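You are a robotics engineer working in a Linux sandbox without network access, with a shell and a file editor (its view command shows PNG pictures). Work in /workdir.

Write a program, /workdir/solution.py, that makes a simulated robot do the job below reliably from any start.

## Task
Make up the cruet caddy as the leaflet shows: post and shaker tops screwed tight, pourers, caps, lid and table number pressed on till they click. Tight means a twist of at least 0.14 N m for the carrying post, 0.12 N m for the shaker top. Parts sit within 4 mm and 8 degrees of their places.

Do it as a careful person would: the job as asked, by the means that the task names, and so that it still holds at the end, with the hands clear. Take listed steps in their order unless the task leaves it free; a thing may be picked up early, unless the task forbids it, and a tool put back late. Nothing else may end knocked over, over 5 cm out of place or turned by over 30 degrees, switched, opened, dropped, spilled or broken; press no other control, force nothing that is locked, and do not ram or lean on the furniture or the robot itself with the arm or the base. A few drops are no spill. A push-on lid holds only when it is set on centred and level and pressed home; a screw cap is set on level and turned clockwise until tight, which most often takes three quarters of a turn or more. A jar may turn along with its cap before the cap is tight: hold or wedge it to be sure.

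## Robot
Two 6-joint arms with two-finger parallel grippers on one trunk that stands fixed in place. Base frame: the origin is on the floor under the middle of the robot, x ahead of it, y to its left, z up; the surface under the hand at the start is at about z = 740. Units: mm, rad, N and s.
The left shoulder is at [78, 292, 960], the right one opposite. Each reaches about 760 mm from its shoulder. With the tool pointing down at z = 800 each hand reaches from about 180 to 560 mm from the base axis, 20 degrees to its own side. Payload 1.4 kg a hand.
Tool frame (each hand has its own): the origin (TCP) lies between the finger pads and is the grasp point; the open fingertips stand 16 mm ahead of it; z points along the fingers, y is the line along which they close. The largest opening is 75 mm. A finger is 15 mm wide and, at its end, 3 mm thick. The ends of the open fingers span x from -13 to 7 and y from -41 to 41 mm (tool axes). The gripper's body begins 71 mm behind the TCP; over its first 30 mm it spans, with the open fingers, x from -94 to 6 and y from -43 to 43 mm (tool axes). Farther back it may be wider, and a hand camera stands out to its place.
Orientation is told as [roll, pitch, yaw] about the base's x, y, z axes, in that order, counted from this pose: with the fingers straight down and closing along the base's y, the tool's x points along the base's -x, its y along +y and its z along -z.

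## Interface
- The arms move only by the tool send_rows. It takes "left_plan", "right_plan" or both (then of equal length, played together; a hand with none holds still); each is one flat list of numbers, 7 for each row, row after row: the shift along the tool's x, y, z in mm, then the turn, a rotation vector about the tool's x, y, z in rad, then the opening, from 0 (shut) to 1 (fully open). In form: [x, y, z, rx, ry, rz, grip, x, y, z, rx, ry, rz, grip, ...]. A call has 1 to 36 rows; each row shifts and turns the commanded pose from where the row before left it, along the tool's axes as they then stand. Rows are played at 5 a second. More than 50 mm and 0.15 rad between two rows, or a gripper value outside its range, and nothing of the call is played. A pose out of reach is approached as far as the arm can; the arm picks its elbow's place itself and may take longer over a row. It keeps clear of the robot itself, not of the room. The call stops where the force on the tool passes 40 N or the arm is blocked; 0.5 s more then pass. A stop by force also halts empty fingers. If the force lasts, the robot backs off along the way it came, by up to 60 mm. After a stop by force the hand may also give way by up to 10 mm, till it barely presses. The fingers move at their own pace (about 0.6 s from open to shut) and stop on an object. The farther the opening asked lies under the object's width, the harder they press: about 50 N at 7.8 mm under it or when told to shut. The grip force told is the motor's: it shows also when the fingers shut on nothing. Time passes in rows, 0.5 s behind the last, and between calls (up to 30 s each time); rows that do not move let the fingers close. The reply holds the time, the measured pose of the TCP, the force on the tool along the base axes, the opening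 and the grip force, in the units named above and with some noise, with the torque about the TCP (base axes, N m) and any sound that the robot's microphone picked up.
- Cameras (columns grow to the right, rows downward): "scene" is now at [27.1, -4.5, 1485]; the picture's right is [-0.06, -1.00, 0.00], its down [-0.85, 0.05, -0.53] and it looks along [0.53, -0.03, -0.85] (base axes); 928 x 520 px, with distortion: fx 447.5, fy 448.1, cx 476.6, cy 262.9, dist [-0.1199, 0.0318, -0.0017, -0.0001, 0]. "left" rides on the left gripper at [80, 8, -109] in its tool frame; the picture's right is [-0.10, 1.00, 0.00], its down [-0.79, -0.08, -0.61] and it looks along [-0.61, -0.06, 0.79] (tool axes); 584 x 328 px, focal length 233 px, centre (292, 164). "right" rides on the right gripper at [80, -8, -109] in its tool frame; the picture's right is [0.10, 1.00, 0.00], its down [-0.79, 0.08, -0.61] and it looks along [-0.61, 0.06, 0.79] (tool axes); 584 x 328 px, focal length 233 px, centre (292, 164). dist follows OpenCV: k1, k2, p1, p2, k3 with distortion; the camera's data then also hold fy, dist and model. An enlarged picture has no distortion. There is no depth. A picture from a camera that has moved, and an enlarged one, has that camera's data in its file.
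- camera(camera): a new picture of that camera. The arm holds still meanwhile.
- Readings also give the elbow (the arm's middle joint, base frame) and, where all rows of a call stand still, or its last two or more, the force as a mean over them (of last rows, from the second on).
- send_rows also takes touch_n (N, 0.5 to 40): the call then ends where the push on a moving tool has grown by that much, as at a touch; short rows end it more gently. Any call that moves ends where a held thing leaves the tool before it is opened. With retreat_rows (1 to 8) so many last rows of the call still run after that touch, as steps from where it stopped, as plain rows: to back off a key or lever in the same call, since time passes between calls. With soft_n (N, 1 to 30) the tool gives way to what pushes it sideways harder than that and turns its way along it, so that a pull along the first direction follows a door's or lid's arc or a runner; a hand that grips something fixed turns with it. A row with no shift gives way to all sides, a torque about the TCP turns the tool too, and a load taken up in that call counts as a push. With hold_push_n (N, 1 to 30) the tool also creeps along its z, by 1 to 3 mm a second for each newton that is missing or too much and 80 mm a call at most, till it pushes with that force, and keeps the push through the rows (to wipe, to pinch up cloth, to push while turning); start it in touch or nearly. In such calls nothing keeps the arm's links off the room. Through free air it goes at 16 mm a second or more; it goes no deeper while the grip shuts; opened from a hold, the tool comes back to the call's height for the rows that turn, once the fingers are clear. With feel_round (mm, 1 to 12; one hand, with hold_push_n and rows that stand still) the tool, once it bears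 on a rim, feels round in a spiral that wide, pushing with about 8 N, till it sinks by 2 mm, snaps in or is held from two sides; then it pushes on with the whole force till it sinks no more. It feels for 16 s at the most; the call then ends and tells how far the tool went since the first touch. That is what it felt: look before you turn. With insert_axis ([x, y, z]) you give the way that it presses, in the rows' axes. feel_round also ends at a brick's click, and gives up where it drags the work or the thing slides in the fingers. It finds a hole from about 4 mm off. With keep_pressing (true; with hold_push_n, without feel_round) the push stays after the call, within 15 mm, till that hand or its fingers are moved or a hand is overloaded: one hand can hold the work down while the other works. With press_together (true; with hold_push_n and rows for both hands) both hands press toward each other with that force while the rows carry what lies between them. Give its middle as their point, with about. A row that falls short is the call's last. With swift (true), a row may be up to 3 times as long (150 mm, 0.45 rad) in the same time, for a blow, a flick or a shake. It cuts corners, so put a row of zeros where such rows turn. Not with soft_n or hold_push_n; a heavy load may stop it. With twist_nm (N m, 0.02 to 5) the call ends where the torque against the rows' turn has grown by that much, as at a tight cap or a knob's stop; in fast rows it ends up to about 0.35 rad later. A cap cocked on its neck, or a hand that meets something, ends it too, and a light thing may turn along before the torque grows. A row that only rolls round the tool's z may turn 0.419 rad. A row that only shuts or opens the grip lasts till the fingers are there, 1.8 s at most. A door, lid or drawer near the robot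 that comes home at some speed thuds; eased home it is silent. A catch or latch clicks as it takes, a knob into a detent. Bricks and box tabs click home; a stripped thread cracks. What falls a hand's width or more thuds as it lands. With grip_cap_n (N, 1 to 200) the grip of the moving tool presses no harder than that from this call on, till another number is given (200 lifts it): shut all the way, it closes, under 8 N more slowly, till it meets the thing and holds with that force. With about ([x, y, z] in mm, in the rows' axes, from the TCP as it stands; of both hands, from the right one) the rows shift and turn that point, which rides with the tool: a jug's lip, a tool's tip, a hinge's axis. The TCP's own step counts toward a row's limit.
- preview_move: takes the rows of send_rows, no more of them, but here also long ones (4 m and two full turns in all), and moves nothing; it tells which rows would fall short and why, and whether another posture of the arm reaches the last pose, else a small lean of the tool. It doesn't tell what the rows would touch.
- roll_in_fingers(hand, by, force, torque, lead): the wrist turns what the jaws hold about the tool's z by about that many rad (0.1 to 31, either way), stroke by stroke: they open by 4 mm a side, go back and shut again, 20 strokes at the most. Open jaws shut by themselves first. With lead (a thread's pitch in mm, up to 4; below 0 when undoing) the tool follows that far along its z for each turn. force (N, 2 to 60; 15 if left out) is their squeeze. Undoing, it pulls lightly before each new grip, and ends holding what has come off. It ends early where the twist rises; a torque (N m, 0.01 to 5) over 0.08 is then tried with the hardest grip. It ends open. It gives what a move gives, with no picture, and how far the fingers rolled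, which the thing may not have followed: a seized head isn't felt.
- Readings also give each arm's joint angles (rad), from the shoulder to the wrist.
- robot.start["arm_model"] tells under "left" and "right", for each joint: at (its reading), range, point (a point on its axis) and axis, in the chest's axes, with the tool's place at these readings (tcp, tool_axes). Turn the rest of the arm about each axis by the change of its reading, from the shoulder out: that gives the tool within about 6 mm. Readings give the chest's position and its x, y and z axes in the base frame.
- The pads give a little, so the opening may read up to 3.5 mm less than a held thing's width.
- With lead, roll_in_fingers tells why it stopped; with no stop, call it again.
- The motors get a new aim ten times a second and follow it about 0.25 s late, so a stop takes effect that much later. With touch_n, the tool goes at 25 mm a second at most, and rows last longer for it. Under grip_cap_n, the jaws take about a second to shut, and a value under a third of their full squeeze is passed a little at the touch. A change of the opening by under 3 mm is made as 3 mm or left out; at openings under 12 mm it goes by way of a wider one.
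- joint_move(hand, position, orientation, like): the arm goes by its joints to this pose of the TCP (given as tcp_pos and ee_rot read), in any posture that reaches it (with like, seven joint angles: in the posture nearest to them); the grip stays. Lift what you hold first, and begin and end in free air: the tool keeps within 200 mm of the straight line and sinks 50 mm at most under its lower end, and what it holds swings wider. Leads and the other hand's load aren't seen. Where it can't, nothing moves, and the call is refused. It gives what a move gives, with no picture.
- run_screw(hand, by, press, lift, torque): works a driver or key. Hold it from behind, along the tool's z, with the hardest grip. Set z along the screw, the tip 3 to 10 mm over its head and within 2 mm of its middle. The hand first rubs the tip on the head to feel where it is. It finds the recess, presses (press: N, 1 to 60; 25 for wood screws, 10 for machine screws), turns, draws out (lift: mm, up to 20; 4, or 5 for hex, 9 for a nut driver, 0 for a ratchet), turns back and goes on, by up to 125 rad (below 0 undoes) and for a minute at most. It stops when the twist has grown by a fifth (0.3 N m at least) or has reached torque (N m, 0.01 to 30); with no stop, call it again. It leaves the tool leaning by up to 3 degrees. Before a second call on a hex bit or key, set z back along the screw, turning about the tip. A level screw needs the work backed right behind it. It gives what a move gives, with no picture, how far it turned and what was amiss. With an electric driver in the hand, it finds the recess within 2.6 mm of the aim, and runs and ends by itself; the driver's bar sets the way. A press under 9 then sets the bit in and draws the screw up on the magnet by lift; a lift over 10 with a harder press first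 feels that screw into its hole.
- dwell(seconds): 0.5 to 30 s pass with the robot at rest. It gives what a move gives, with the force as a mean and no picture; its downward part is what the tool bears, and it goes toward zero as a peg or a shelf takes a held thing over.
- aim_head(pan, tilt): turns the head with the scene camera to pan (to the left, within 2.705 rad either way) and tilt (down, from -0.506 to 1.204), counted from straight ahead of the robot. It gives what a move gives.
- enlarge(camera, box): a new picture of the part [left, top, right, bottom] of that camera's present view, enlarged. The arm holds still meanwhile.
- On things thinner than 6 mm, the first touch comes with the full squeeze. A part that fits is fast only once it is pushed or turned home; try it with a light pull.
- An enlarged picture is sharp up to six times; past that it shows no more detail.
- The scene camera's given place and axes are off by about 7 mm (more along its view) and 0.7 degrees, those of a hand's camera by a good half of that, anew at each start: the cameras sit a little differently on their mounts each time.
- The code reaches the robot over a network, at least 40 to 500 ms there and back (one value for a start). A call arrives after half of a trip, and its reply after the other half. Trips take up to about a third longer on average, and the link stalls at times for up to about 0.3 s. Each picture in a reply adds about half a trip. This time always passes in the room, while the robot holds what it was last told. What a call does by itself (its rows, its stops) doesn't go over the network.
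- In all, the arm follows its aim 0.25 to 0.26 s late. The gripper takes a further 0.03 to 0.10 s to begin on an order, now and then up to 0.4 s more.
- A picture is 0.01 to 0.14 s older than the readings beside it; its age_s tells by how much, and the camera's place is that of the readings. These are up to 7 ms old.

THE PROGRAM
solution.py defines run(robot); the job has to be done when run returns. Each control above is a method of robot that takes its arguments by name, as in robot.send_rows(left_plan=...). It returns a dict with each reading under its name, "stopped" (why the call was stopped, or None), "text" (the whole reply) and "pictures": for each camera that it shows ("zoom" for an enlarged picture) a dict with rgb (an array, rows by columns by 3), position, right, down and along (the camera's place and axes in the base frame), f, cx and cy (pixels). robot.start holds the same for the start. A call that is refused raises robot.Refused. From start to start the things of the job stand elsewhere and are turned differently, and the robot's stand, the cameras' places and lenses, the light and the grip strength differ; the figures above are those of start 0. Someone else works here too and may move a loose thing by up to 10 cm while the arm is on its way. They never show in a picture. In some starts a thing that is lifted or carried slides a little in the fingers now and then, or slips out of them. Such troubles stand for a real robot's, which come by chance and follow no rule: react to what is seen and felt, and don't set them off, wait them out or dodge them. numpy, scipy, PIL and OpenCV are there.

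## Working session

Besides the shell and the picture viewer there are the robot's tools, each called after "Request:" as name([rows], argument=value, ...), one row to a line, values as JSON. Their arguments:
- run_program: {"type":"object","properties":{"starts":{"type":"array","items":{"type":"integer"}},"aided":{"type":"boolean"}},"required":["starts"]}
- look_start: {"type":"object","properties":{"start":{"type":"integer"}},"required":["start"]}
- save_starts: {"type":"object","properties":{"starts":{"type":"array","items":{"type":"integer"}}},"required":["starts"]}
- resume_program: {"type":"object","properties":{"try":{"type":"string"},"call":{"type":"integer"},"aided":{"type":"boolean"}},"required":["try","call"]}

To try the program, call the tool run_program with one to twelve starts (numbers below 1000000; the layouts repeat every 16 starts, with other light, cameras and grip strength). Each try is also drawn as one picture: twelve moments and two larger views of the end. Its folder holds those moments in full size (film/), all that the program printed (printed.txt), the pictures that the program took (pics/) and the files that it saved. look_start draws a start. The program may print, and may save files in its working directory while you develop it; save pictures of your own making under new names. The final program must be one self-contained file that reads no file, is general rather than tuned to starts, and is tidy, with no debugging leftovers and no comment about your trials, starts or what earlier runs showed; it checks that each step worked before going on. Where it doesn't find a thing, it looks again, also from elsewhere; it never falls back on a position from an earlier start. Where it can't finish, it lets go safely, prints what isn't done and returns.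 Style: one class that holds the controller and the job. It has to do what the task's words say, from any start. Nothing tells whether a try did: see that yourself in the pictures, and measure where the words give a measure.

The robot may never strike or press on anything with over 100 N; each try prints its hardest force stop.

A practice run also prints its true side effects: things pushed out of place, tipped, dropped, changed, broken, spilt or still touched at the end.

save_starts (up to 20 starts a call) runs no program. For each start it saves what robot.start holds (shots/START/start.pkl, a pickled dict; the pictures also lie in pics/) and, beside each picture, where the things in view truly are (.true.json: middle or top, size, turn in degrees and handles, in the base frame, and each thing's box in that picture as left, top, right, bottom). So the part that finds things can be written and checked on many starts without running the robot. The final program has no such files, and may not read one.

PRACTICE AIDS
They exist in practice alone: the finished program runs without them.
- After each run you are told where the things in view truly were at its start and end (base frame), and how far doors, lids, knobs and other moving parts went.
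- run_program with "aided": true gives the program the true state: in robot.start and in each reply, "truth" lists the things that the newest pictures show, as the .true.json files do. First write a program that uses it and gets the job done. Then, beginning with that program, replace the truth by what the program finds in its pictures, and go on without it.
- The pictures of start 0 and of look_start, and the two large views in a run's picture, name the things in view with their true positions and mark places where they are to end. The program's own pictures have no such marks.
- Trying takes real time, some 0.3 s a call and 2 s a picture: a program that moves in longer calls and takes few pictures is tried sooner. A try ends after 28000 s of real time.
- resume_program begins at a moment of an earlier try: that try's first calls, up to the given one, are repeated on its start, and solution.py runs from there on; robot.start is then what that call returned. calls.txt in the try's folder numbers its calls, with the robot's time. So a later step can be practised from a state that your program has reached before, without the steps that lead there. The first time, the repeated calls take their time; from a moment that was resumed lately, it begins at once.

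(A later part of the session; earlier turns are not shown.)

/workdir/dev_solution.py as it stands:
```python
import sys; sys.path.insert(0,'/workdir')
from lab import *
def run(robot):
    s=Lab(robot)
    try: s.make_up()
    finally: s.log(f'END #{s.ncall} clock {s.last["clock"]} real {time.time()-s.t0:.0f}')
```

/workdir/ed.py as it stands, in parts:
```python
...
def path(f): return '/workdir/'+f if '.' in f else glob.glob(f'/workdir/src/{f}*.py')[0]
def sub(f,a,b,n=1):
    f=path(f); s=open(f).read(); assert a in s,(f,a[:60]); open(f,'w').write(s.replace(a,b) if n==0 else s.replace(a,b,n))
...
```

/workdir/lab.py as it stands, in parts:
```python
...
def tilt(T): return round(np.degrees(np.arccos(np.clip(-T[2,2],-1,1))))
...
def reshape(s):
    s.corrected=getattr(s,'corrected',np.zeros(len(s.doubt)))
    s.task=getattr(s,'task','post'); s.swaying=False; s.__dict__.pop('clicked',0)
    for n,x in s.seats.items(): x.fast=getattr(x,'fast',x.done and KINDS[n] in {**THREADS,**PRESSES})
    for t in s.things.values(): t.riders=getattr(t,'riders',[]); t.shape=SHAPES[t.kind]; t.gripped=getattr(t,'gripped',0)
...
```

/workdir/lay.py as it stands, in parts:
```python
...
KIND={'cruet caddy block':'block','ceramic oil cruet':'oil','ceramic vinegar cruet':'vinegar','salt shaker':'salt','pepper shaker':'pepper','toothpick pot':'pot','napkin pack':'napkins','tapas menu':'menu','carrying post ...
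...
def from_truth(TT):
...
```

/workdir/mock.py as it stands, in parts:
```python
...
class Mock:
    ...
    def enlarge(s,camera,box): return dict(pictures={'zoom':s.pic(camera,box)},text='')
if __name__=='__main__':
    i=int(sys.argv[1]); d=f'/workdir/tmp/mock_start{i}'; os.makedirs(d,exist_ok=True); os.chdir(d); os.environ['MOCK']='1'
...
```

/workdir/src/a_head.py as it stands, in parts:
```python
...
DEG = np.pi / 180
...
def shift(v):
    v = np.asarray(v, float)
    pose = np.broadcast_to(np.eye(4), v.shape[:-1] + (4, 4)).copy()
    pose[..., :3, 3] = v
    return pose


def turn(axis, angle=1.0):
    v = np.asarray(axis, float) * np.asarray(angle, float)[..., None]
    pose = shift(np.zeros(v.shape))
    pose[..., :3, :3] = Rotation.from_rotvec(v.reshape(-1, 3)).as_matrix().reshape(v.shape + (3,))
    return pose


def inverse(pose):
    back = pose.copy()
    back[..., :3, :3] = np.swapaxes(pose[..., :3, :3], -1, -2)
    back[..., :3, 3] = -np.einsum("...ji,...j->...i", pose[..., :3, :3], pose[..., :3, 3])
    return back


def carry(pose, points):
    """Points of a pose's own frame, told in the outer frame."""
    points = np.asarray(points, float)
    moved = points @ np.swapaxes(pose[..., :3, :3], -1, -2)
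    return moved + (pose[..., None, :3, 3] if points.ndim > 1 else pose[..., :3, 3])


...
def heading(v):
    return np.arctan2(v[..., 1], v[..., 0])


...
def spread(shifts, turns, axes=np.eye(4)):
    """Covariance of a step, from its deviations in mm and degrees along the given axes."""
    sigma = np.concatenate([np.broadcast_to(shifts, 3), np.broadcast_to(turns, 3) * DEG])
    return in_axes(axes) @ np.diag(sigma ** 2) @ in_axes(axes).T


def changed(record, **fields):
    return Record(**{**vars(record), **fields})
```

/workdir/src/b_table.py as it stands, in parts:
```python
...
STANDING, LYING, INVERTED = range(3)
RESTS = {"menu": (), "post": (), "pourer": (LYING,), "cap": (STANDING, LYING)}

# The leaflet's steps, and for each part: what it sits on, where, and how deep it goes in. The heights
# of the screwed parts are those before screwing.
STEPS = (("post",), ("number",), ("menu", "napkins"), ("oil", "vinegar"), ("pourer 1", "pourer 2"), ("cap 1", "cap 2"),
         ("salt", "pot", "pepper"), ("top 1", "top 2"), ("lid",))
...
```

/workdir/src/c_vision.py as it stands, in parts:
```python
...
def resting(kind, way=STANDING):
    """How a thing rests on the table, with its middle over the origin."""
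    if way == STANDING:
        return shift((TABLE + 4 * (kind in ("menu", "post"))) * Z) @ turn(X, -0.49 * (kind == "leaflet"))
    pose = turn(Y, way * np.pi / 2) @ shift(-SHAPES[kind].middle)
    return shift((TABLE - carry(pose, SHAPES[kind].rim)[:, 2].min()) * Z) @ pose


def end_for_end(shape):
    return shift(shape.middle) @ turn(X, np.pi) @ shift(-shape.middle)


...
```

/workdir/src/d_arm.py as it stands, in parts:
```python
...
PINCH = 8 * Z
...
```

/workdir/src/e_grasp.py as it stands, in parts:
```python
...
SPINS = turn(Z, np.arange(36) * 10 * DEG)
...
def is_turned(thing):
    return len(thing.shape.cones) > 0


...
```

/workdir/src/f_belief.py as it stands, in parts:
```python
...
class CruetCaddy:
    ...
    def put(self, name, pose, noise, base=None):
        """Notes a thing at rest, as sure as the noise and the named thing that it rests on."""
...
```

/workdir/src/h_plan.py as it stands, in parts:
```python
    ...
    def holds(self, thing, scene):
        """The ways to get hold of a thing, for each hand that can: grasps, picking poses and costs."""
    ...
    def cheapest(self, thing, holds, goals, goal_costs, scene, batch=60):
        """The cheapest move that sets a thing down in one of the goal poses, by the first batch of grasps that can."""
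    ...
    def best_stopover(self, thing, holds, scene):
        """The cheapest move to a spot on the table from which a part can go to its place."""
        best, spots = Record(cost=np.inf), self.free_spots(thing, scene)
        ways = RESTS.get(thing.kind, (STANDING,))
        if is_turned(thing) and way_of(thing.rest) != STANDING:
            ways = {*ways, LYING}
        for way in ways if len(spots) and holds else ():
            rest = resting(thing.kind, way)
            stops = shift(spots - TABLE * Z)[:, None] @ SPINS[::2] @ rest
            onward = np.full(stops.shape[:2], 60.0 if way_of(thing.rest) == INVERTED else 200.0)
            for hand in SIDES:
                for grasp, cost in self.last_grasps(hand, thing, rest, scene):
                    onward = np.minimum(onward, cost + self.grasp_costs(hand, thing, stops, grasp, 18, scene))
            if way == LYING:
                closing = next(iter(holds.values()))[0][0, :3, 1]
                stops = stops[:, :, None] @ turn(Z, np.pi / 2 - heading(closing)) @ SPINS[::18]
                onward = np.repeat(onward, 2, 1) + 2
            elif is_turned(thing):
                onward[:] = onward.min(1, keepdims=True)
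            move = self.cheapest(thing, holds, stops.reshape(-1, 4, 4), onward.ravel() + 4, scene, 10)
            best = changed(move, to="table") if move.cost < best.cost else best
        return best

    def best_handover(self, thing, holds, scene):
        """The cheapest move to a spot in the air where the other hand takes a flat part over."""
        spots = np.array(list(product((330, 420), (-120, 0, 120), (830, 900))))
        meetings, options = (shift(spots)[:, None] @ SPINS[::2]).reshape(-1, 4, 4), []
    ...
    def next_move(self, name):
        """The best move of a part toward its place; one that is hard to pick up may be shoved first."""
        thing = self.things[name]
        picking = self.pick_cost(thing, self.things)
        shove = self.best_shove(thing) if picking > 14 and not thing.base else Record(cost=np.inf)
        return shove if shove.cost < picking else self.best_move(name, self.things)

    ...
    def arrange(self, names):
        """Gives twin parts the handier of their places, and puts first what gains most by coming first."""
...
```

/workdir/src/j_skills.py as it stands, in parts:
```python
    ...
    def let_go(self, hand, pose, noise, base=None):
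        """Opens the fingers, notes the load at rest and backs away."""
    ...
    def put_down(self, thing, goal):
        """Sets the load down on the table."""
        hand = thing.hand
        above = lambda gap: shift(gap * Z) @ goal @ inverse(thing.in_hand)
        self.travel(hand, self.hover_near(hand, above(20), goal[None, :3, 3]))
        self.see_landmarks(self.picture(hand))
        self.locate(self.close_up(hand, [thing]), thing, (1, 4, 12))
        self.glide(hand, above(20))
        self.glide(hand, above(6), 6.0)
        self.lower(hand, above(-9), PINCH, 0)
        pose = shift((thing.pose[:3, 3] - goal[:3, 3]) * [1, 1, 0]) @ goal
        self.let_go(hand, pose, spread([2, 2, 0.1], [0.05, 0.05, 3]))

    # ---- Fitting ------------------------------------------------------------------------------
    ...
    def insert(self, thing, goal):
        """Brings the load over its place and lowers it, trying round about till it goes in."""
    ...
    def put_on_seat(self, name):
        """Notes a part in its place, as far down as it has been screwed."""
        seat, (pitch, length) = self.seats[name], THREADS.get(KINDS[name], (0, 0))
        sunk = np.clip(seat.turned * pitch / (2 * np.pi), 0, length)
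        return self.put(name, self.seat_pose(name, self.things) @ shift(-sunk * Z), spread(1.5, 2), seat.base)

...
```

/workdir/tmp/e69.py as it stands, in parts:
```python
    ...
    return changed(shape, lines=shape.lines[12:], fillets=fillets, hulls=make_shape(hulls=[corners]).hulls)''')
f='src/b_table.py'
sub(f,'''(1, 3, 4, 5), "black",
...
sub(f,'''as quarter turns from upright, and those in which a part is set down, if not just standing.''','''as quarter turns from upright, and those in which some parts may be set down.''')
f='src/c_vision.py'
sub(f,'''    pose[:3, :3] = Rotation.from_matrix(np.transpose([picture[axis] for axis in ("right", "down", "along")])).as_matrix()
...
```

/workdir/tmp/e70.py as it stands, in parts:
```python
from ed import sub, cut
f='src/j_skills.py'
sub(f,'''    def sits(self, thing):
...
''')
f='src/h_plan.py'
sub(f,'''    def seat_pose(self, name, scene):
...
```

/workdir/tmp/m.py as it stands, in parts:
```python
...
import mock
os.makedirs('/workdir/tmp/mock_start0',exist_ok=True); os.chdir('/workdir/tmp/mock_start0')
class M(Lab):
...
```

View /workdir/tmp/a.png

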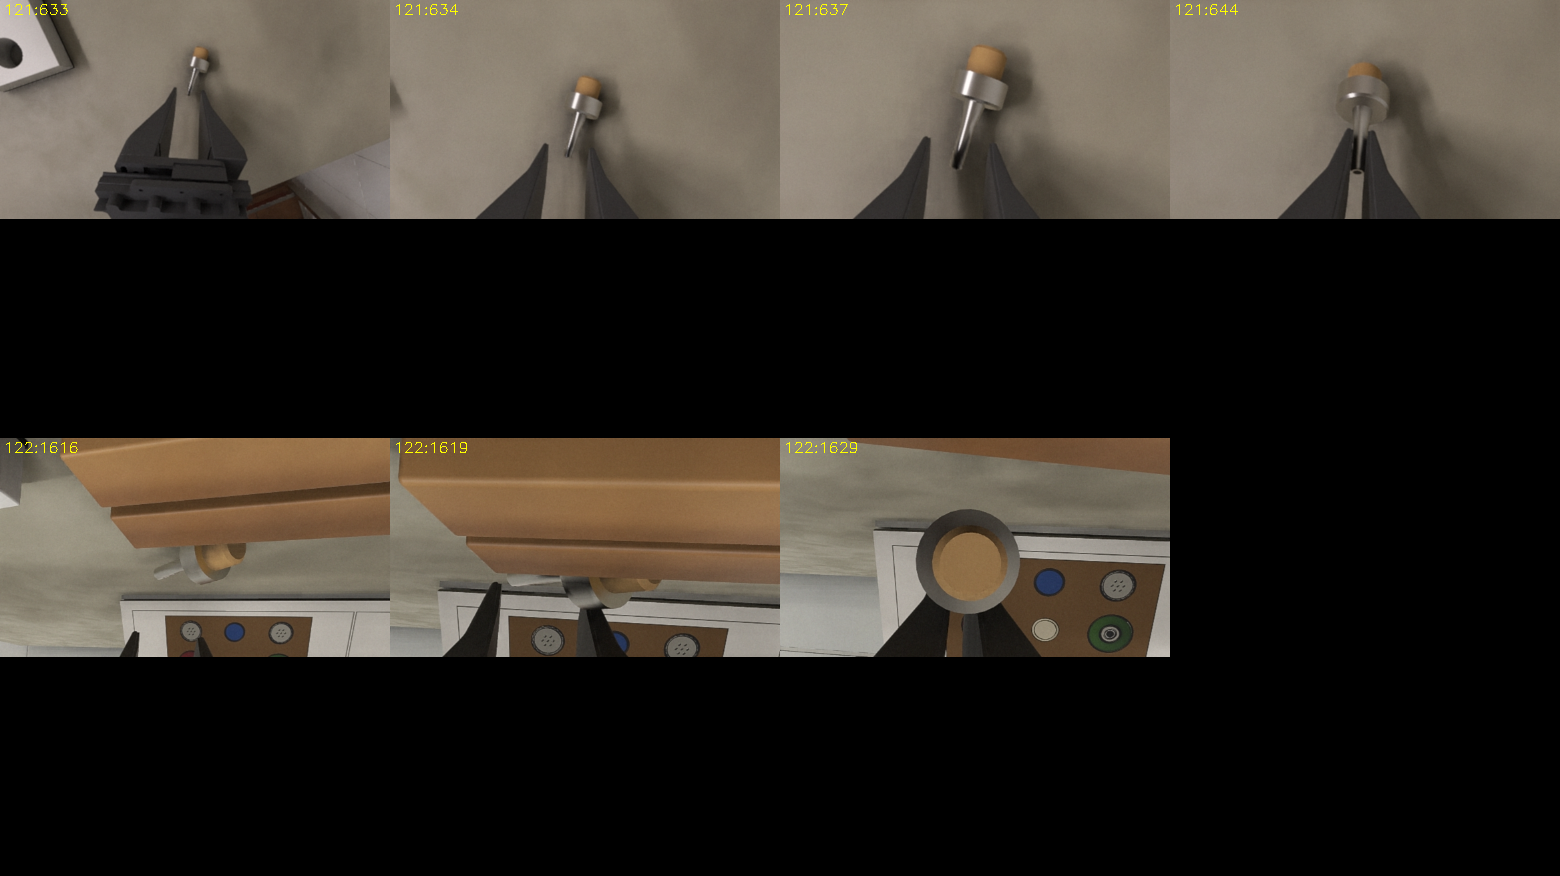

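```bash
cd /workdir && cat > tmp/e71.py <<'E'
from ed import sub, cut
f='src/h_plan.py'
sub(f,'''            if way == LYING:
                closing = next(iter(holds.values()))[0][0, :3, 1]
                stops = stops[:, :, None] @ turn(Z, np.pi / 2 - heading(closing)) @ SPINS[::18]
                onward = np.repeat(onward, 2, 1) + 2
            elif is_turned(thing):
                onward[:] = onward.min(1, keepdims=True)
            move = self.cheapest(thing, holds, stops.reshape(-1, 4, 4), onward.ravel() + 4, scene, 10)
            best = changed(move, to="table") if move.cost < best.cost else best
        return best
''','''            closing = next(iter(holds.values()))[0][0, :3, 1]
            if way == LYING:
                stops = stops[:, :, None] @ turn(Z, np.pi / 2 - heading(closing)) @ SPINS[::18]
                onward = np.repeat(onward, 2, 1) + 2
            elif is_turned(thing):
                onward[:] = onward.min(1, keepdims=True)
            for slant in SLANTS if way == LYING and thing.hand else (0,):
                goals = slanted(thing.shape, stops.reshape(-1, 4, 4), slant * DEG * closing)
                move = self.cheapest(thing, holds, goals, onward.ravel() + 4 + abs(slant) / 2, scene, 10)
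                best = changed(move, to="table") if move.cost < best.cost else best
        return best
''')
sub(f,'''        """The cheapest move to a spot on the table from which a part can go to its place."""
''','''        """The cheapest move to a spot on the table from which a part can go to its place.

        A load that has turned in the fingers may have to be laid down on one end.
        """
''')
sub('src/b_table.py','''"cap": (STANDING, LYING)}
''','''"cap": (STANDING, LYING)}
# By how many degrees a part may slant when it is laid down.
SLANTS = (0, 6, -6, 13, -13, 22, -22, 34, -34, 48, -48, 65, -65)
''')
sub('src/c_vision.py','''def end_for_end(shape):''','''def slanted(shape, poses, spin):
    """Resting poses of a thing, turned about its middle by a rotation vector of its own frame, as low as before."""
    turned = poses @ shift(shape.middle) @ turn(spin) @ shift(-shape.middle)
    before, after = (carry(stack, shape.rim)[..., 2].min(-1) for stack in (poses, turned))
    return shift(np.outer(before - after, Z)) @ turned


def end_for_end(shape):''')
f='src/j_skills.py'
sub(f,'''        """Sets the load down on the table."""''','''        """Sets the load down on the table; one that slants comes to lie."""''')
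sub(f,'''        self.let_go(hand, pose, spread([2, 2, 0.1], [0.05, 0.05, 3]))
''','''        size = 2.0
        if 0.05 < abs(pose[2, 2]) < 0.95:
            spot = shift(carry(pose, thing.shape.middle) * [1, 1, 0]) @ turn(Z, heading(pose[:3, 2]))
            pose, size = spot @ resting(thing.kind, LYING), 6.0
        self.let_go(hand, pose, spread([size, size, 0.1], [0.05, 0.05, 1.5 * size]))
''')
E
python3 -c "import sys; sys.path.insert(0,'/workdir'); exec(open('tmp/e71.py').read())"
cat > tmp/s121.py <<'E'
import os; os.environ['MOCK']='1'
from lab import *
from mock import Mock
import re as RE
def scene(cls,start,end,placed):
    c=cls(Mock(1)); TT=[]
    for n,x,y,z,a in RE.findall(r'([a-z ]+) middle \[(\S+), (\S+), (\S+)\], turned (\S+) degrees',start):
        n=n.strip(); k=KIND[n]; TT.append(dict(name=n,centre=[float(x),float(y),float(z)],yaw=float(a),tilt=90 if k in('pourer','cap') else 0,foot_top_z=[744 if k in('menu','post') else 740]))
    for n,t in from_truth(TT).items(): c.put(n,t.pose,spread(.1,.1))
    c.put('block',shift([*end[:2],740])@turn(Z,end[2]*DEG),spread(.1,.1))
    c.put('leaflet',shift([740,c.things['block'].pose[1,3]-20,0])@turn(Z,-1.48)@resting('leaflet'),spread(1,1)); c.reading_for=lambda h,t,r=1:t.copy()
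    y=[t.pose[1,3] for t in c.things.values()]; c.span=(min(y),max(y))
    for n in placed: c.put_on_seat(n); c.seats[n].done=c.seats[n].fast=True
    return c
S121="cruet caddy block middle [520.0, 241.0, 761.0], turned -174.0 degrees; ceramic oil cruet middle [516.0, 632.0, 796.0], turned 146.0 degrees; ceramic vinegar cruet middle [534.0, 441.0, 796.0], turned 150.0 degrees; salt shaker middle [211.0, 326.0, 771.0], turned -15.0 degrees; pepper shaker middle [328.0, 306.0, 771.0], turned -172.0 degrees; toothpick pot middle [319.0, 594.0, 774.0], turned -146.0 degrees; napkin pack middle [327.0, 218.0, 782.0], turned 173.0 degrees; tapas menu middle [575.0, 6.0, 806.0], turned -89.0 degrees; carrying post middle [458.0, -182.0, 818.0], turned -94.0 degrees; table number middle [264.0, -94.0, 752.0], turned 148.0 degrees; steel pourer middle [614.0, -265.0, 751.0], turned -130.0 degrees; pourer cap middle [338.0, -30.0, 747.0], turned -153.0 degrees; steel pourer middle [545.0, 111.0, 751.0], turned 162.0 degrees; pourer cap middle [460.0, 95.0, 747.0], turned -47.0 degrees; shaker top middle [398.0, 81.0, 749.0], turned 11.0 degrees; shaker top middle [444.0, 482.0, 749.0], turned 39.0 degrees"
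S122="cruet caddy block middle [556.0, 156.0, 761.0], turned -86.0 degrees; ceramic oil cruet middle [342.0, 207.0, 796.0], turned 112.0 degrees; ceramic vinegar cruet middle [501.0, 407.0, 796.0], turned 120.0 degrees; salt shaker middle [386.0, 386.0, 771.0], turned -127.0 degrees; pepper shaker middle [459.0, 607.0, 771.0], turned 117.0 degrees; toothpick pot middle [505.0, 509.0, 774.0], turned -149.0 degrees; napkin pack middle [431.0, -140.0, 782.0], turned 40.0 degrees; tapas menu middle [594.0, -45.0, 806.0], turned -81.0 degrees; carrying post middle [567.0, -256.0, 818.0], turned -87.0 degrees; table number middle [292.0, -214.0, 752.0], turned 79.0 degrees; steel pourer middle [477.0, -63.0, 751.0], turned -178.0 degrees; pourer cap middle [714.0, -316.0, 747.0], turned 24.0 degrees; steel pourer middle [670.0, -96.0, 751.0], turned -174.0 degrees; pourer cap middle [412.0, 108.0, 747.0], turned -27.0 degrees; shaker top middle [365.0, 483.0, 749.0], turned -166.0 degrees; shaker top middle [620.0, 352.0, 749.0], turned 90.0 degrees"
PL=['post','number','menu','napkins','oil','vinegar']
if __name__=='__main__':
  os.makedirs('/workdir/tmp/mock_start0',exist_ok=True); os.chdir('/workdir/tmp/mock_start0')
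  c=scene(CruetCaddy,S121,(519,240,-174),PL); print(c.arrange(['pourer 1','pourer 2']),c.seats['pourer 1'].base)
  m=c.next_move('pourer 1'); t=c.things['pourer 1']; print(m.cost,m.to,m.hand,carry(m.pick,PINCH).round(1),tilt(t.pose@m.pick))
  t.hand='right'; c.arms['right'].held=t; t.gripped=5.5
  for a in (0,5,-5,15,-15,30,-30,45,-45,70,-70):
    t.in_hand=shift(PINCH)@turn(Y,a*DEG)@shift(-PINCH)@inverse(m.pick); t0=time.time(); b=c.next_move('pourer 1')
    print(a,round(b.cost,1),getattr(b,'to',None),b.cost<np.inf and (b.goal[:3,3].round(),round(np.degrees(np.arcsin(b.goal[2,2]))),tilt(b.goal@inverse(t.in_hand))),round(time.time()-t0,1))
E
./py tmp/s121.py 2>&1 | tail -20; ./py tmp/track.py 066_122 "[680,-85,751]" 1000 2130 75 48
```

```text
['pourer 1', 'pourer 2'] vinegar
6.246247917318707 place right [-2.   0.  39.4] 28
0 0.0 place (array([445., 224., 852.]), 90, 63) 0.0
5 0.0 place (array([445., 224., 852.]), 90, 68) 0.0
-5 0.0 place (array([445., 224., 852.]), 90, 58) 0.0
15 0.0 place (array([445., 224., 852.]), 90, 77) 0.0
-15 0.9 place (array([445., 224., 852.]), 90, 48) 0.0
30 0.1 place (array([445., 224., 852.]), 90, 92) 0.0
-30 20.1 table (array([ 238., -206.,  747.]), 21, 36) 1.0
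45 2.3 place (array([445., 224., 852.]), 90, 107) 0.0
-45 26.2 table (array([ 300., -212.,  746.]), 33, 39) 1.0
70 9.1 table (array([ 331., -119.,  751.]), 0, 42) 1.1
-70 26.4 table (array([298., 195., 746.]), 33, 48) 1.0
215
```

```bash
cd /workdir; ls; ls src bak runs | head -80; cat mode.sh; wc -l src/*; df -h /workdir | tail -1
```

```text
__pycache__
bak
cal1.py
cal2.py
dev.py
dev_solution.py
drop_solution.py
ed.py
fall.py
feas.py
kin0.py
lab.py
lay.py
lg.sh
lib.py
map.py
mock.py
mode.sh
mont.py
pecks.py
pics
py
rect.py
rect2.py
rect3.py
refine.py
res.sh
runs
shots
show.py
side.py
slides.py
solution.py
src
start0
tmp
why.py
bak:
final_1.py
final_2.py
final_3.py
lab_a.py
src_a
src_b
src_c
src_d
src_e
src_e68
src_f
src_g
src_h

runs:
002_start8
003_start8
004_start8
005_start8
006_start8
007_start8
008_start12
008_start5
008_start8
009_start12
009_start8
010_start0
011_start0
012_start3
012_start9
013_start0
014_start0
015_start0
016_start0
016_start21
017_start0
018_start0
019_start0
020_start0
021_start0
022_start0
023_start0
024_start0
025_start0
026_start0
027_start0
028_start0
029_start0
030_start0
031_start0
032_start0
033_start0
034_start0
035_start0
036_start17
036_start18
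036_start19
036_start22
036_start23
036_start26
036_start30
036_start37
037_start20
037_start21
038_start33
038_start34
038_start35
038_start39
038_start42
038_start47
039_start39
040_start39
041_start39
042_start50
042_start53
043_start39
044_start39
045_start39
046_start39
# mode.sh dev|final : what solution.py is
cd /workdir
if [ "$1" = dev ]; then cp dev_solution.py solution.py; else cat src/[a-z]_*.py > solution.py; python3 -m py_compile solution.py; wc -l solution.py; fi
   101 src/a_head.py
    68 src/b_shapes.py
    89 src/b_table.py
   445 src/c_vision.py
   278 src/d_arm.py
   140 src/e_grasp.py
   240 src/f_belief.py
   228 src/g_motion.py
   327 src/h_plan.py
   141 src/i_look.py
   359 src/j_skills.py
    71 src/k_screw.py
   148 src/l_survey.py
   159 src/m_job.py
     2 src/z_run.py
  2796 total
/dev/vda        252G   19G   63G  24% /
```

View /workdir/tmp/a.png

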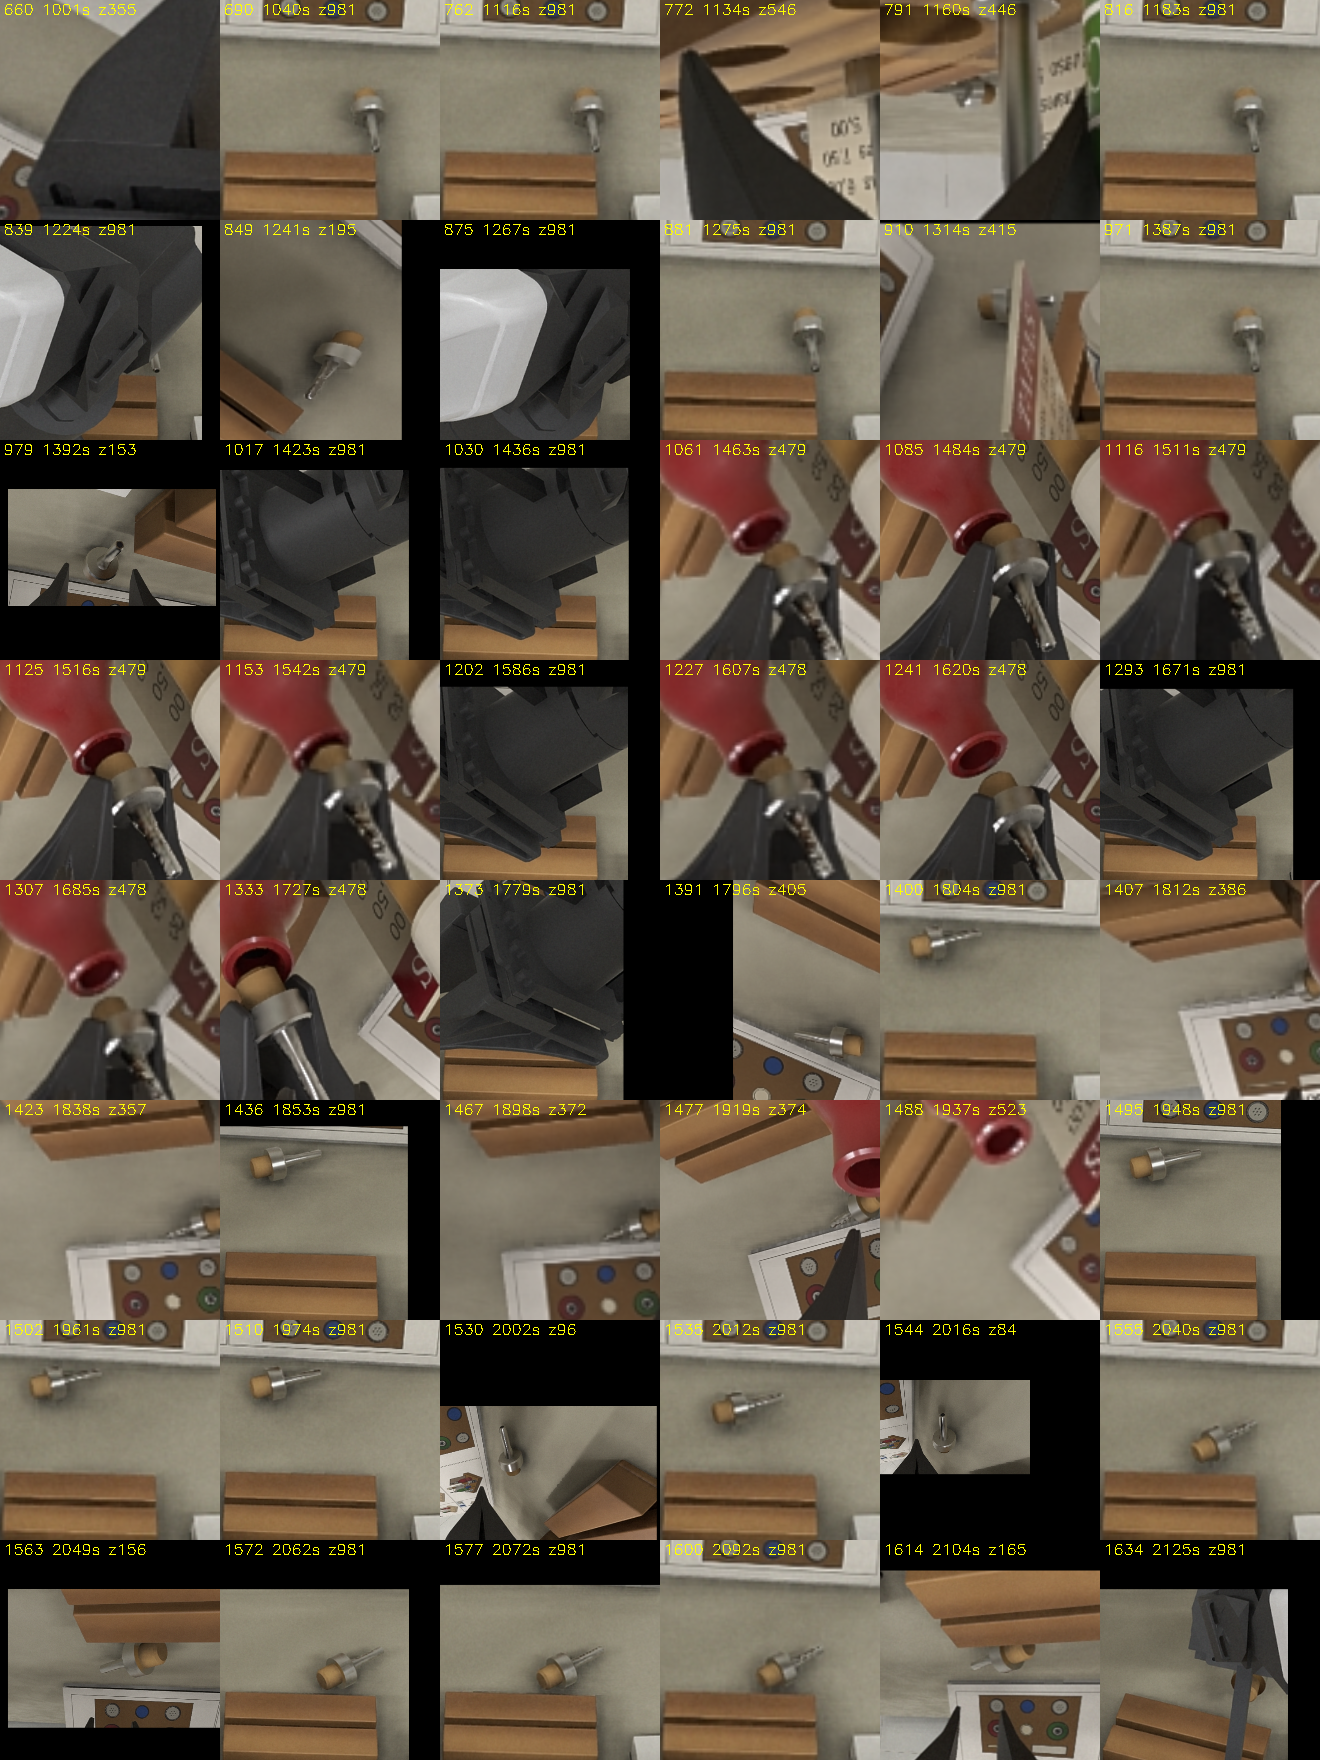

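```bash
cd /workdir; cat src/h_plan.py; cat runs/066_start122/printed.txt | tail -40
```

```text
    # ---- Planning. A scene maps names to things, as they stand now or will stand later. ---------

    def foresee(self, names, scene):
        """The scene once the named parts are in their places."""
        scene = dict(scene)
        for name in names:
            if name in scene and self.seats[name].base in scene and not self.is_seated(name):
                scene[name] = changed(scene[name], pose=self.goals(name, scene)[0][0])
        return scene

    def at_turn_of(self, name, scene):
        """The scene when a part is the last of its step that is left."""
        steps = STEPS[:[name in step for step in STEPS].index(True) + 1]
        return self.foresee([other for step in steps for other in step if other != name], scene)

    def is_seated(self, name):
        return name in self.things and self.things[name].base == self.seats[name].base

    def seat_pose(self, name, scene):
        seat = self.seats[name]
        if seat.base not in scene:
            raise Setback(f"the {seat.base} is not to be found")
        return scene[seat.base].pose @ shift(seat.place)

    def goals(self, name, scene):
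        """The poses in which a part may be set in its place, and their costs."""
        seat = self.seat_pose(name, scene)
        if is_turned(scene[name]):
            return seat @ SPINS, np.zeros(len(SPINS))
        leans = np.repeat([0, 5, -5], 2) * DEG
        return seat @ np.tile(SPINS[::18], (3, 1, 1)) @ turn(X, leans), 3.0 * (leans != 0)

    def pose_costs(self, hand, tools, openings, obstacles, lift=25.0, push=0.0):
        """How awkward each tool pose is, with the way up and back from it and a push down; infinite if impossible."""
        flat, openings = tools.reshape(-1, 4, 4), np.broadcast_to(openings, tools.shape[:-2]).ravel()
        costs, gaps = np.zeros(len(flat)), np.full(len(flat), np.inf)
        for up in {0.0, lift}:
            live = np.flatnonzero(costs < np.inf)
            readings = self.reading_for(hand, shift(up * Z) @ flat[live], 1)
            costs[live] = np.where(leeway(SIDES[hand], readings) < 0.01, np.inf,
                                   np.maximum(costs[live], awkwardness(SIDES[hand], readings)))
        for up, back in {(0.0, 0.0), (lift, 0.0), (lift, 1.6 * lift)}:
            for live in np.array_split(np.flatnonzero((costs < np.inf) & (gaps > 1.5)), len(flat) // 1000 + 1):
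                if len(live):
                    lifted = shift(up * Z) @ flat[live] @ shift(-back * Z)
                    gaps[live] = np.minimum(gaps[live], clearance(SIDES[hand], lifted, openings[live], obstacles))
        costs += np.where(gaps < 1.5, np.inf, 10 * np.maximum(1 - gaps / 14, 0) ** 2)
        if push:
            readings = self.reading_for(hand, flat, 1)
            aims = bent(SIDES[hand], readings, leads_for_push(SIDES[hand], readings, PINCH, -push * Z))
            costs += 80 * np.maximum(0.02 - leeway(SIDES[hand], within_reach(SIDES[hand], aims)), 0)
        for failed in self.shunned:
            costs += 5 * np.exp(-(way_length(flat, failed) / 70) ** 2)
        return costs.reshape(tools.shape[:-2])

    def grasp_costs(self, hand, thing, poses, grasps, play, scene):
        """Costs of grasps of a thing in the given poses, with the fingers open by so much play."""
        obstacles = [other for other in scene.values() if other.name != thing.name]
        return self.pose_costs(hand, poses @ grasps, girth(thing.shape, grasps) + play, obstacles)

    def holds(self, thing, scene):
        """The ways to get hold of a thing, for each hand that can: grasps, picking poses and costs."""
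        if thing.hand:
            return {thing.hand: (inverse(thing.in_hand)[None], [None], np.zeros(1))}
        grasps, costs, picks, extras = grasp_choices(thing)
        holds = {}
        for hand in SIDES:
            totals = self.grasp_costs(hand, thing, thing.pose, picks, 18, scene) + extras + costs[:, None]
            usable = [i for i in np.argsort(totals.min(1)) if totals[i].min() < np.inf]
            if usable:
                holds[hand] = grasps[usable], picks[usable, totals[usable].argmin(1)], totals[usable].min(1)
        return holds

    def pick_cost(self, thing, scene):
        return min((costs[0] for _, _, costs in self.holds(thing, scene).values()), default=np.inf)

    def last_grasps(self, hand, thing, rest, scene):
        """The best few grasps, with their costs, that take a part from a resting pose to its place."""
        if self.seats[thing.name].base not in scene:
            return []
        goals, goal_costs = self.goals(thing.name, scene)
        grasps, costs = grasp_choices(changed(thing, pose=rest))[:2]
        costs = costs + (self.grasp_costs(hand, thing, goals, grasps[:, None], 10, scene) + goal_costs).min(1)
        return [(grasps[i], costs[i]) for i in np.argsort(costs)[:8] if costs[i] < np.inf]

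    def cheapest(self, thing, holds, goals, goal_costs, scene, batch=60):
        """The cheapest move that sets a thing down in one of the goal poses, by the first batch of grasps that can."""
        best = Record(cost=np.inf)
        goals, goal_costs = goals[goal_costs < np.inf], goal_costs[goal_costs < np.inf]
        for first in range(0, 60, batch):
            for hand, (grasps, picks, costs) in holds.items():
                if len(goals) and first < len(costs) and costs[first] < best.cost:
                    totals = self.grasp_costs(hand, thing, goals, grasps[first:first + batch, None], 10, scene)
                    totals += costs[first:first + batch, None] + goal_costs
                    row, goal = np.unravel_index(totals.argmin(), totals.shape)
                    if totals[row, goal] < best.cost:
                        best = Record(cost=totals[row, goal], hand=hand, pick=picks[first + row],
                                      goal=goals[goal], to="place")
            if best.cost < np.inf:
                break
        return best

    def free_spots(self, thing, scene):
        """Roomy places on the table, between the things at its two ends; the handiest first."""
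        low, high = np.clip(self.span, -460, 460)
        spots = np.array([(x, y, TABLE) for x in range(250, 600, 15) for y in np.arange(low, high, 15)], float)
        others = [other for other in scene.values() if other.name != thing.name]
        room, chosen = gap_to(others, spots[:, None] + 10 * Z, 0.0, 110.0), []
        for i in np.argsort(-room + 0.15 * np.abs(spots[:, 1]) + 0.1 * np.abs(spots[:, 0] - 350)):
            if room[i] > np.ptp(thing.shape.rim[:, 0]) / 2 + 22 and len(chosen) < 18 and all(
                    np.linalg.norm(spots[i] - other) > 60 for other in chosen):
                chosen.append(spots[i])
        return np.array(chosen).reshape(-1, 3)

    def best_stopover(self, thing, holds, scene):
        """The cheapest move to a spot on the table from which a part can go to its place.

        A load that has turned in the fingers may have to be laid down on one end.
        """
        best, spots = Record(cost=np.inf), self.free_spots(thing, scene)
        ways = RESTS.get(thing.kind, (STANDING,))
        if is_turned(thing) and way_of(thing.rest) != STANDING:
            ways = {*ways, LYING}
        for way in ways if len(spots) and holds else ():
            rest = resting(thing.kind, way)
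            stops = shift(spots - TABLE * Z)[:, None] @ SPINS[::2] @ rest
            onward = np.full(stops.shape[:2], 60.0 if way_of(thing.rest) == INVERTED else 200.0)
            for hand in SIDES:
                for grasp, cost in self.last_grasps(hand, thing, rest, scene):
                    onward = np.minimum(onward, cost + self.grasp_costs(hand, thing, stops, grasp, 18, scene))
            closing = next(iter(holds.values()))[0][0, :3, 1]
            if way == LYING:
                stops = stops[:, :, None] @ turn(Z, np.pi / 2 - heading(closing)) @ SPINS[::18]
                onward = np.repeat(onward, 2, 1) + 2
            elif is_turned(thing):
                onward[:] = onward.min(1, keepdims=True)
            for slant in SLANTS if way == LYING and thing.hand else (0,):
                goals = slanted(thing.shape, stops.reshape(-1, 4, 4), slant * DEG * closing)
                move = self.cheapest(thing, holds, goals, onward.ravel() + 4 + abs(slant) / 2, scene, 10)
                best = changed(move, to="table") if move.cost < best.cost else best
        return best

    def best_handover(self, thing, holds, scene):
        """The cheapest move to a spot in the air where the other hand takes a flat part over."""
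        spots = np.array(list(product((330, 420), (-120, 0, 120), (830, 900))))
        meetings, options = (shift(spots)[:, None] @ SPINS[::2]).reshape(-1, 4, 4), []
        for hand, (grasps, picks, costs) in holds.items():
            giving = self.grasp_costs(hand, thing, meetings, grasps[:20, None], 18, scene) + costs[:20, None]
            for onward, cost in self.last_grasps(OTHER[hand], thing, np.eye(4), scene):
                apart = gaps_between(hand_balls(grasps[:20], 30), HAND_BALLS[:, 3], hand_balls(onward[None], 30)[0],
                                     HAND_BALLS[:, 3])
                totals = giving + cost + 6 + self.grasp_costs(OTHER[hand], thing, meetings, onward, 18, scene)
                options += [Record(cost=row.min() + 3 * max(2 - gap / 20, 0), hand=hand, pick=pick, grasp=grasp,
                                   goal=meetings[row.argmin()], onward=onward, to="hand")
                            for row, gap, pick, grasp in zip(totals, apart, picks, grasps) if gap > 22]
        for move in sorted(options, key=lambda option: option.cost):
            centres, radii = arm_balls(SIDES[move.hand], (move.goal @ move.grasp)[None], 30)
            others = arm_balls(-SIDES[move.hand], (move.goal @ move.onward)[None], 30)[0][0]
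            load = shape_balls(thing.shape)
            if gaps_between(centres, radii, others, radii)[0] > 22 and gap_to(
                    [other for other in scene.values() if other.name != thing.name],
                    carry(move.goal, load[:, :3])[None], load[:, 3])[0] > 35:
                return move
        return Record(cost=np.inf)

    def best_move(self, name, scene):
        """The next move of a part: to its place, or by way of the table or the other hand if that is much easier."""
        thing = scene[name]
        holds = self.holds(thing, scene)
        moves = [self.cheapest(thing, holds, *self.goals(name, scene), scene)]
        if moves[0].cost > 6:
            moves.append((self.best_handover if thing.kind == "menu" else self.best_stopover)(thing, holds, scene))
        return min(moves, key=lambda move: move.cost)

    def is_free_to_slide(self, thing, slide):
        balls, others = shape_balls(thing.shape), [other for other in self.things.values() if other is not thing]
        centres = carry(thing.pose, balls[:, :3]) + np.linspace(0, 1, 12)[:, None, None] * slide
        gaps = gap_to(others, centres, balls[:, 3])
        return gaps.min() > min(gaps[0] - 1.5, 3)

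    def stroke_starts(self, hand, thing, spots, way):
        """Handy poses, with the fingertips at the spots, that meet a part squarely along a way; runs and costs."""
        tools, costs = (np.concatenate(parts) for parts in zip(*[shoving_tools(SIDES[hand], spot) for spot in spots]))
        costs = costs + self.pose_costs(hand, tools, 0.0, self.things.values(), 15.0)
        tools, costs = tools[np.argsort(costs)[:300]], np.sort(costs)[:300]
        runs, squareness = first_touch(tools, thing, way)
        costs += np.where(squareness > 0.75, 10 * (1 - squareness) + runs / 15, np.inf)
        best = np.argsort(costs)[:30]
        return tools[best], runs[best], costs[best]

    def best_stroke(self, hand, thing, tools, strokes, costs, slide, dip):
        """The cheapest of the strokes that the fingertips make from these poses, after a dip, to slide a part."""
        others = [other for other in self.things.values() if other is not thing]
        along = shift(np.array([0.3, 0.7, 1])[:, None, None] * strokes - dip * Z) @ tools
        costs = costs + 0.5 * self.pose_costs(hand, along, 0.0, others, 0.0).max(0)
        i = costs.argmin()
        return Record(cost=costs[i], hand=hand, pick=inverse(thing.pose) @ tools[i], stroke=strokes[i], slide=slide,
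                      dip=dip, to="shove")

    def pushes(self, thing):
        """Pushes over the table, from behind a part, to where it is easier to pick up."""
        centres, radius = thickest(thing)
        for way in (turn(Z, heading(thing.pose[:3, 2])) @ SPINS[::3])[:, :3, 0]:
            slides = [length * way for length in (35, 65, 100) if self.is_free_to_slide(thing, (length + 15) * way)]
            afters = [self.pick_cost(changed(thing, pose=shift(slide) @ thing.pose), self.things) for slide in slides]
            back = centres.mean(0) - np.max((centres.mean(0) - centres) @ way) * way
            spots = [[*(back - (radius + gap) * way)[:2], TABLE + 2.5] for gap in (7, 15, 30)]
            for hand in SIDES if min(afters, default=np.inf) < np.inf else ():
                tools, runs, costs = self.stroke_starts(hand, thing, np.array(spots), way)
                costs += 4 - 4 * unit((arm_base(SIDES[hand]) - back) * [1, 1, 0]) @ way
                for slide, after in zip(slides, afters):
                    yield self.best_stroke(hand, thing, tools, slide + np.outer(runs, way),
                                           costs + after + 2 + slide @ way / 20, slide, 0.0)

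    def draws(self, thing):
        """Strokes over a far, low part's top, from its near side too if it stands; it follows, less so if it rolls."""
        middle, top = thickest(thing)[0].mean(0), carry(thing.pose, thing.shape.rim)[:, 2].max()
        beyonds = (8, 13, 19, 26, 35) + (0, -7) * (way_of(thing.pose) != LYING)
        for hand, sway, beyond in product(SIDES, (0, -0.4, 0.4), beyonds):
            inward = (arm_base(SIDES[hand]) - middle) * [1, 1, 0]
            way = carry(turn(Z, sway), unit(inward))
            slide = max(beyond, 8) * way
            if top < TABLE + 52 and 590 < np.linalg.norm(inward) < 790 and self.is_free_to_slide(thing, 2 * slide):
                tools, runs, costs = self.stroke_starts(hand, thing, [np.r_[(middle - beyond * way)[:2], top + 8]], -Z)
                after = min(self.pick_cost(changed(thing, pose=shift(slide) @ thing.pose), self.things), 50 - beyond)
                tools, strokes = shift(np.outer(5 - runs, Z)) @ tools, np.tile(2 * slide, (len(runs), 1))
                yield self.best_stroke(hand, thing, tools, strokes, costs + after + abs(sway), 1.3 * slide, 5.0)

    def best_shove(self, thing):
        return min([Record(cost=np.inf), *self.pushes(thing), *self.draws(thing)], key=lambda move: move.cost)

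    def next_move(self, name):
        """The best move of a part toward its place; one that is hard to pick up may be shoved first."""
        thing = self.things[name]
        picking = self.pick_cost(thing, self.things)
        shove = self.best_shove(thing) if picking > 14 and not thing.base else Record(cost=np.inf)
        return shove if shove.cost < picking else self.best_move(name, self.things)

    def early_move(self, name):
        """The move, if any, that gets a part out of a corner in which the filled caddy would shut it in."""
        thing, later = self.things[name], self.at_turn_of(name, self.things)
        if thing.base or self.seats[name].base not in later:
            return None
        picking, worth = self.pick_cost(thing, self.things), self.pick_cost(thing, later) - 9
        if not thing.hand and worth < min(picking, 200):
            return None
        both = {**later, **{other.name + " now": other for other in self.things.values()}}
        shove = self.best_shove(thing) if picking > 14 else Record(cost=np.inf)
        move = shove if shove.cost < picking else self.best_stopover(thing, self.holds(thing, self.things), both)
        return move if move.cost < 200 or thing.hand else None

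    def trouble(self, name, scene):
        """What it will cost to bring a part to its place, in its turn or by setting it aside early."""
        cost = self.best_move(name, self.at_turn_of(name, scene)).cost
        return min(cost, 70, self.pick_cost(scene[name], scene) + 15 if is_turned(scene[name]) else np.inf)

    def best_drag(self, block):
        """The slide of the empty block, if any, that makes the hardest parts much easier to bring."""
        others = [other for other in self.things.values() if other is not block]
        names = [name for name, seat in self.seats.items() if name in self.things and seat.base in self.things]
        hard = {name: cost for name in names for cost in [self.trouble(name, self.things)] if cost > 15}
        balls, best, least = shape_balls(block.shape), None, sum(hard.values()) - 8
        corners = box_corners(*block.shape.boxes[0])
        centres, radii = carry(block.pose, np.concatenate([balls[:, :3], corners])), np.r_[balls[:, 3], np.zeros(8)]
        for slide in sunflower(70, 25, 100) if hard else ():
            gaps = gap_to(others, centres + np.outer(np.linspace(0, 1, 8), slide)[:, None], radii)
            if gaps.min() > min(gaps[0] - 1, 8):
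                scene = {**self.things, "block": changed(block, pose=shift(slide) @ block.pose)}
                cost = sum(self.trouble(name, scene) for name in hard) + np.linalg.norm(slide) / 30 + 4 - gaps[-1] / 10
                best, least = (slide, cost) if cost < least else (best, least)
        return best

    def best_contact(self, thing, poses, grasps, costs, openings, push=0.0):
        """The hand, the index and the spin of the grasp of a standing thing that is handiest in all these poses."""
        obstacles = [other for other in self.things.values() if other.name != thing.name]
        tools = poses[:, None, None] @ SPINS @ grasps[:, None]
        totals = np.array([self.pose_costs(hand, tools, openings[:, None], obstacles, 12.0, push).max(0)
                           for hand in SIDES])
        if totals.min() == np.inf:
            raise Setback(f"no hand gets at the {thing.name}")
        hand, index, spin = np.unravel_index((totals + costs[:, None]).argmin(), totals.shape)
        return list(SIDES)[hand], index, SPINS[spin]

    def best_arc(self, thing):
        """The hand and grasp that turn a standing part farthest in one stroke; the stroke's ends and its way in."""
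        obstacles = [other for other in self.things.values() if other.name != thing.name]
        grasps, own_costs = standing_grasps(thing.kind)
        tools = (levelled(thing.pose) @ turn(Z, np.arange(72) * 5 * DEG))[None] @ grasps[:, None]
        best, opening = Record(worth=0.0), girth(thing.shape, grasps[0]) + 10
        for hand in SIDES:
            costs = np.tile(self.pose_costs(hand, tools, opening, obstacles, 0.0, 16.0), 2)
            entries = np.tile(self.pose_costs(hand, tools, opening, obstacles), 2)
            for index, limit in product(range(len(grasps)), (1.5, 3.0, 5.0, 9.0)):
                for first, after in np.flatnonzero(np.diff(np.r_[0, costs[index] < limit, 0])).reshape(-1, 2):
                    steps = np.arange(max(first, after - 41), after)
                    row, entry = costs[index, steps], entries[index, steps] + 0.02 * (after - steps)
                    worth = (len(row) - 3) / (4 + own_costs[index] + row.mean() + 0.5 * row.max() + 0.3 * entry.min())
                    if worth > best.worth:
                        start, end, way_in = steps[[-1, 0, entry.argmin()]] * 5 * DEG
                        best = Record(worth=worth, hand=hand, grasp=grasps[index], opening=opening, start=start,
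                                      end=end, way_in=way_in)
        if not best.worth:
            raise Setback(f"no hand has room to turn the {thing.name}")
        return best

    def arrange(self, names):
        """Gives twin parts the handier of their places, and puts first what gains most by coming first."""
        def costs(before):
            return {name: min(self.best_move(name, self.foresee(set(before) - {name}, self.things)).cost, 100)
                    for name in names}

        def swap():
            self.seats[names[0]], self.seats[names[1]] = self.seats[names[1]], self.seats[names[0]]

        if len(names) < 2 or not all(name in self.things and self.seats[name].base in self.things for name in names):
            return names
        last = costs(names)
        if KINDS[names[0]] == KINDS[names[1]] and not any(map(self.is_seated, names)):
            swap()
            swapped = costs(names)
            if sum(swapped.values()) < sum(last.values()):
                last = swapped
            else:
                swap()
        first = costs(())
        return sorted(names, key=lambda name: first[name] - last[name])

no free approach for the right arm
no free approach for the right arm
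no free approach for the right arm
no free approach for the right arm
no free approach for the right arm
no free approach for the right arm
no free approach for the right arm
no free approach for the right arm
no free approach for the right arm
no free approach for the right arm
no free approach for the right arm
no free approach for the right arm
no free approach for the right arm
no free approach for the right arm
no free approach for the right arm
no free approach for the right arm
no free approach for the right arm
no free approach for the right arm
no free approach for the right arm
no free approach for the right arm
no free approach for the right arm
no free approach for the right arm
no free approach for the right arm
no free approach for the right arm
no free approach for the right arm
no free approach for the right arm
no free approach for the right arm
no free approach for the right arm
no free approach for the right arm
no free approach for the right arm
no free approach for the right arm
no free approach for the right arm
no free approach for the right arm
no free approach for the right arm
no free approach for the right arm
no free approach for the right arm
no free approach for the right arm
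no free approach for the right arm
no free approach for the right arm
Not done: pourer 2, cap 1, cap 2, salt, pot, pepper, top 1, top 2, lid
```

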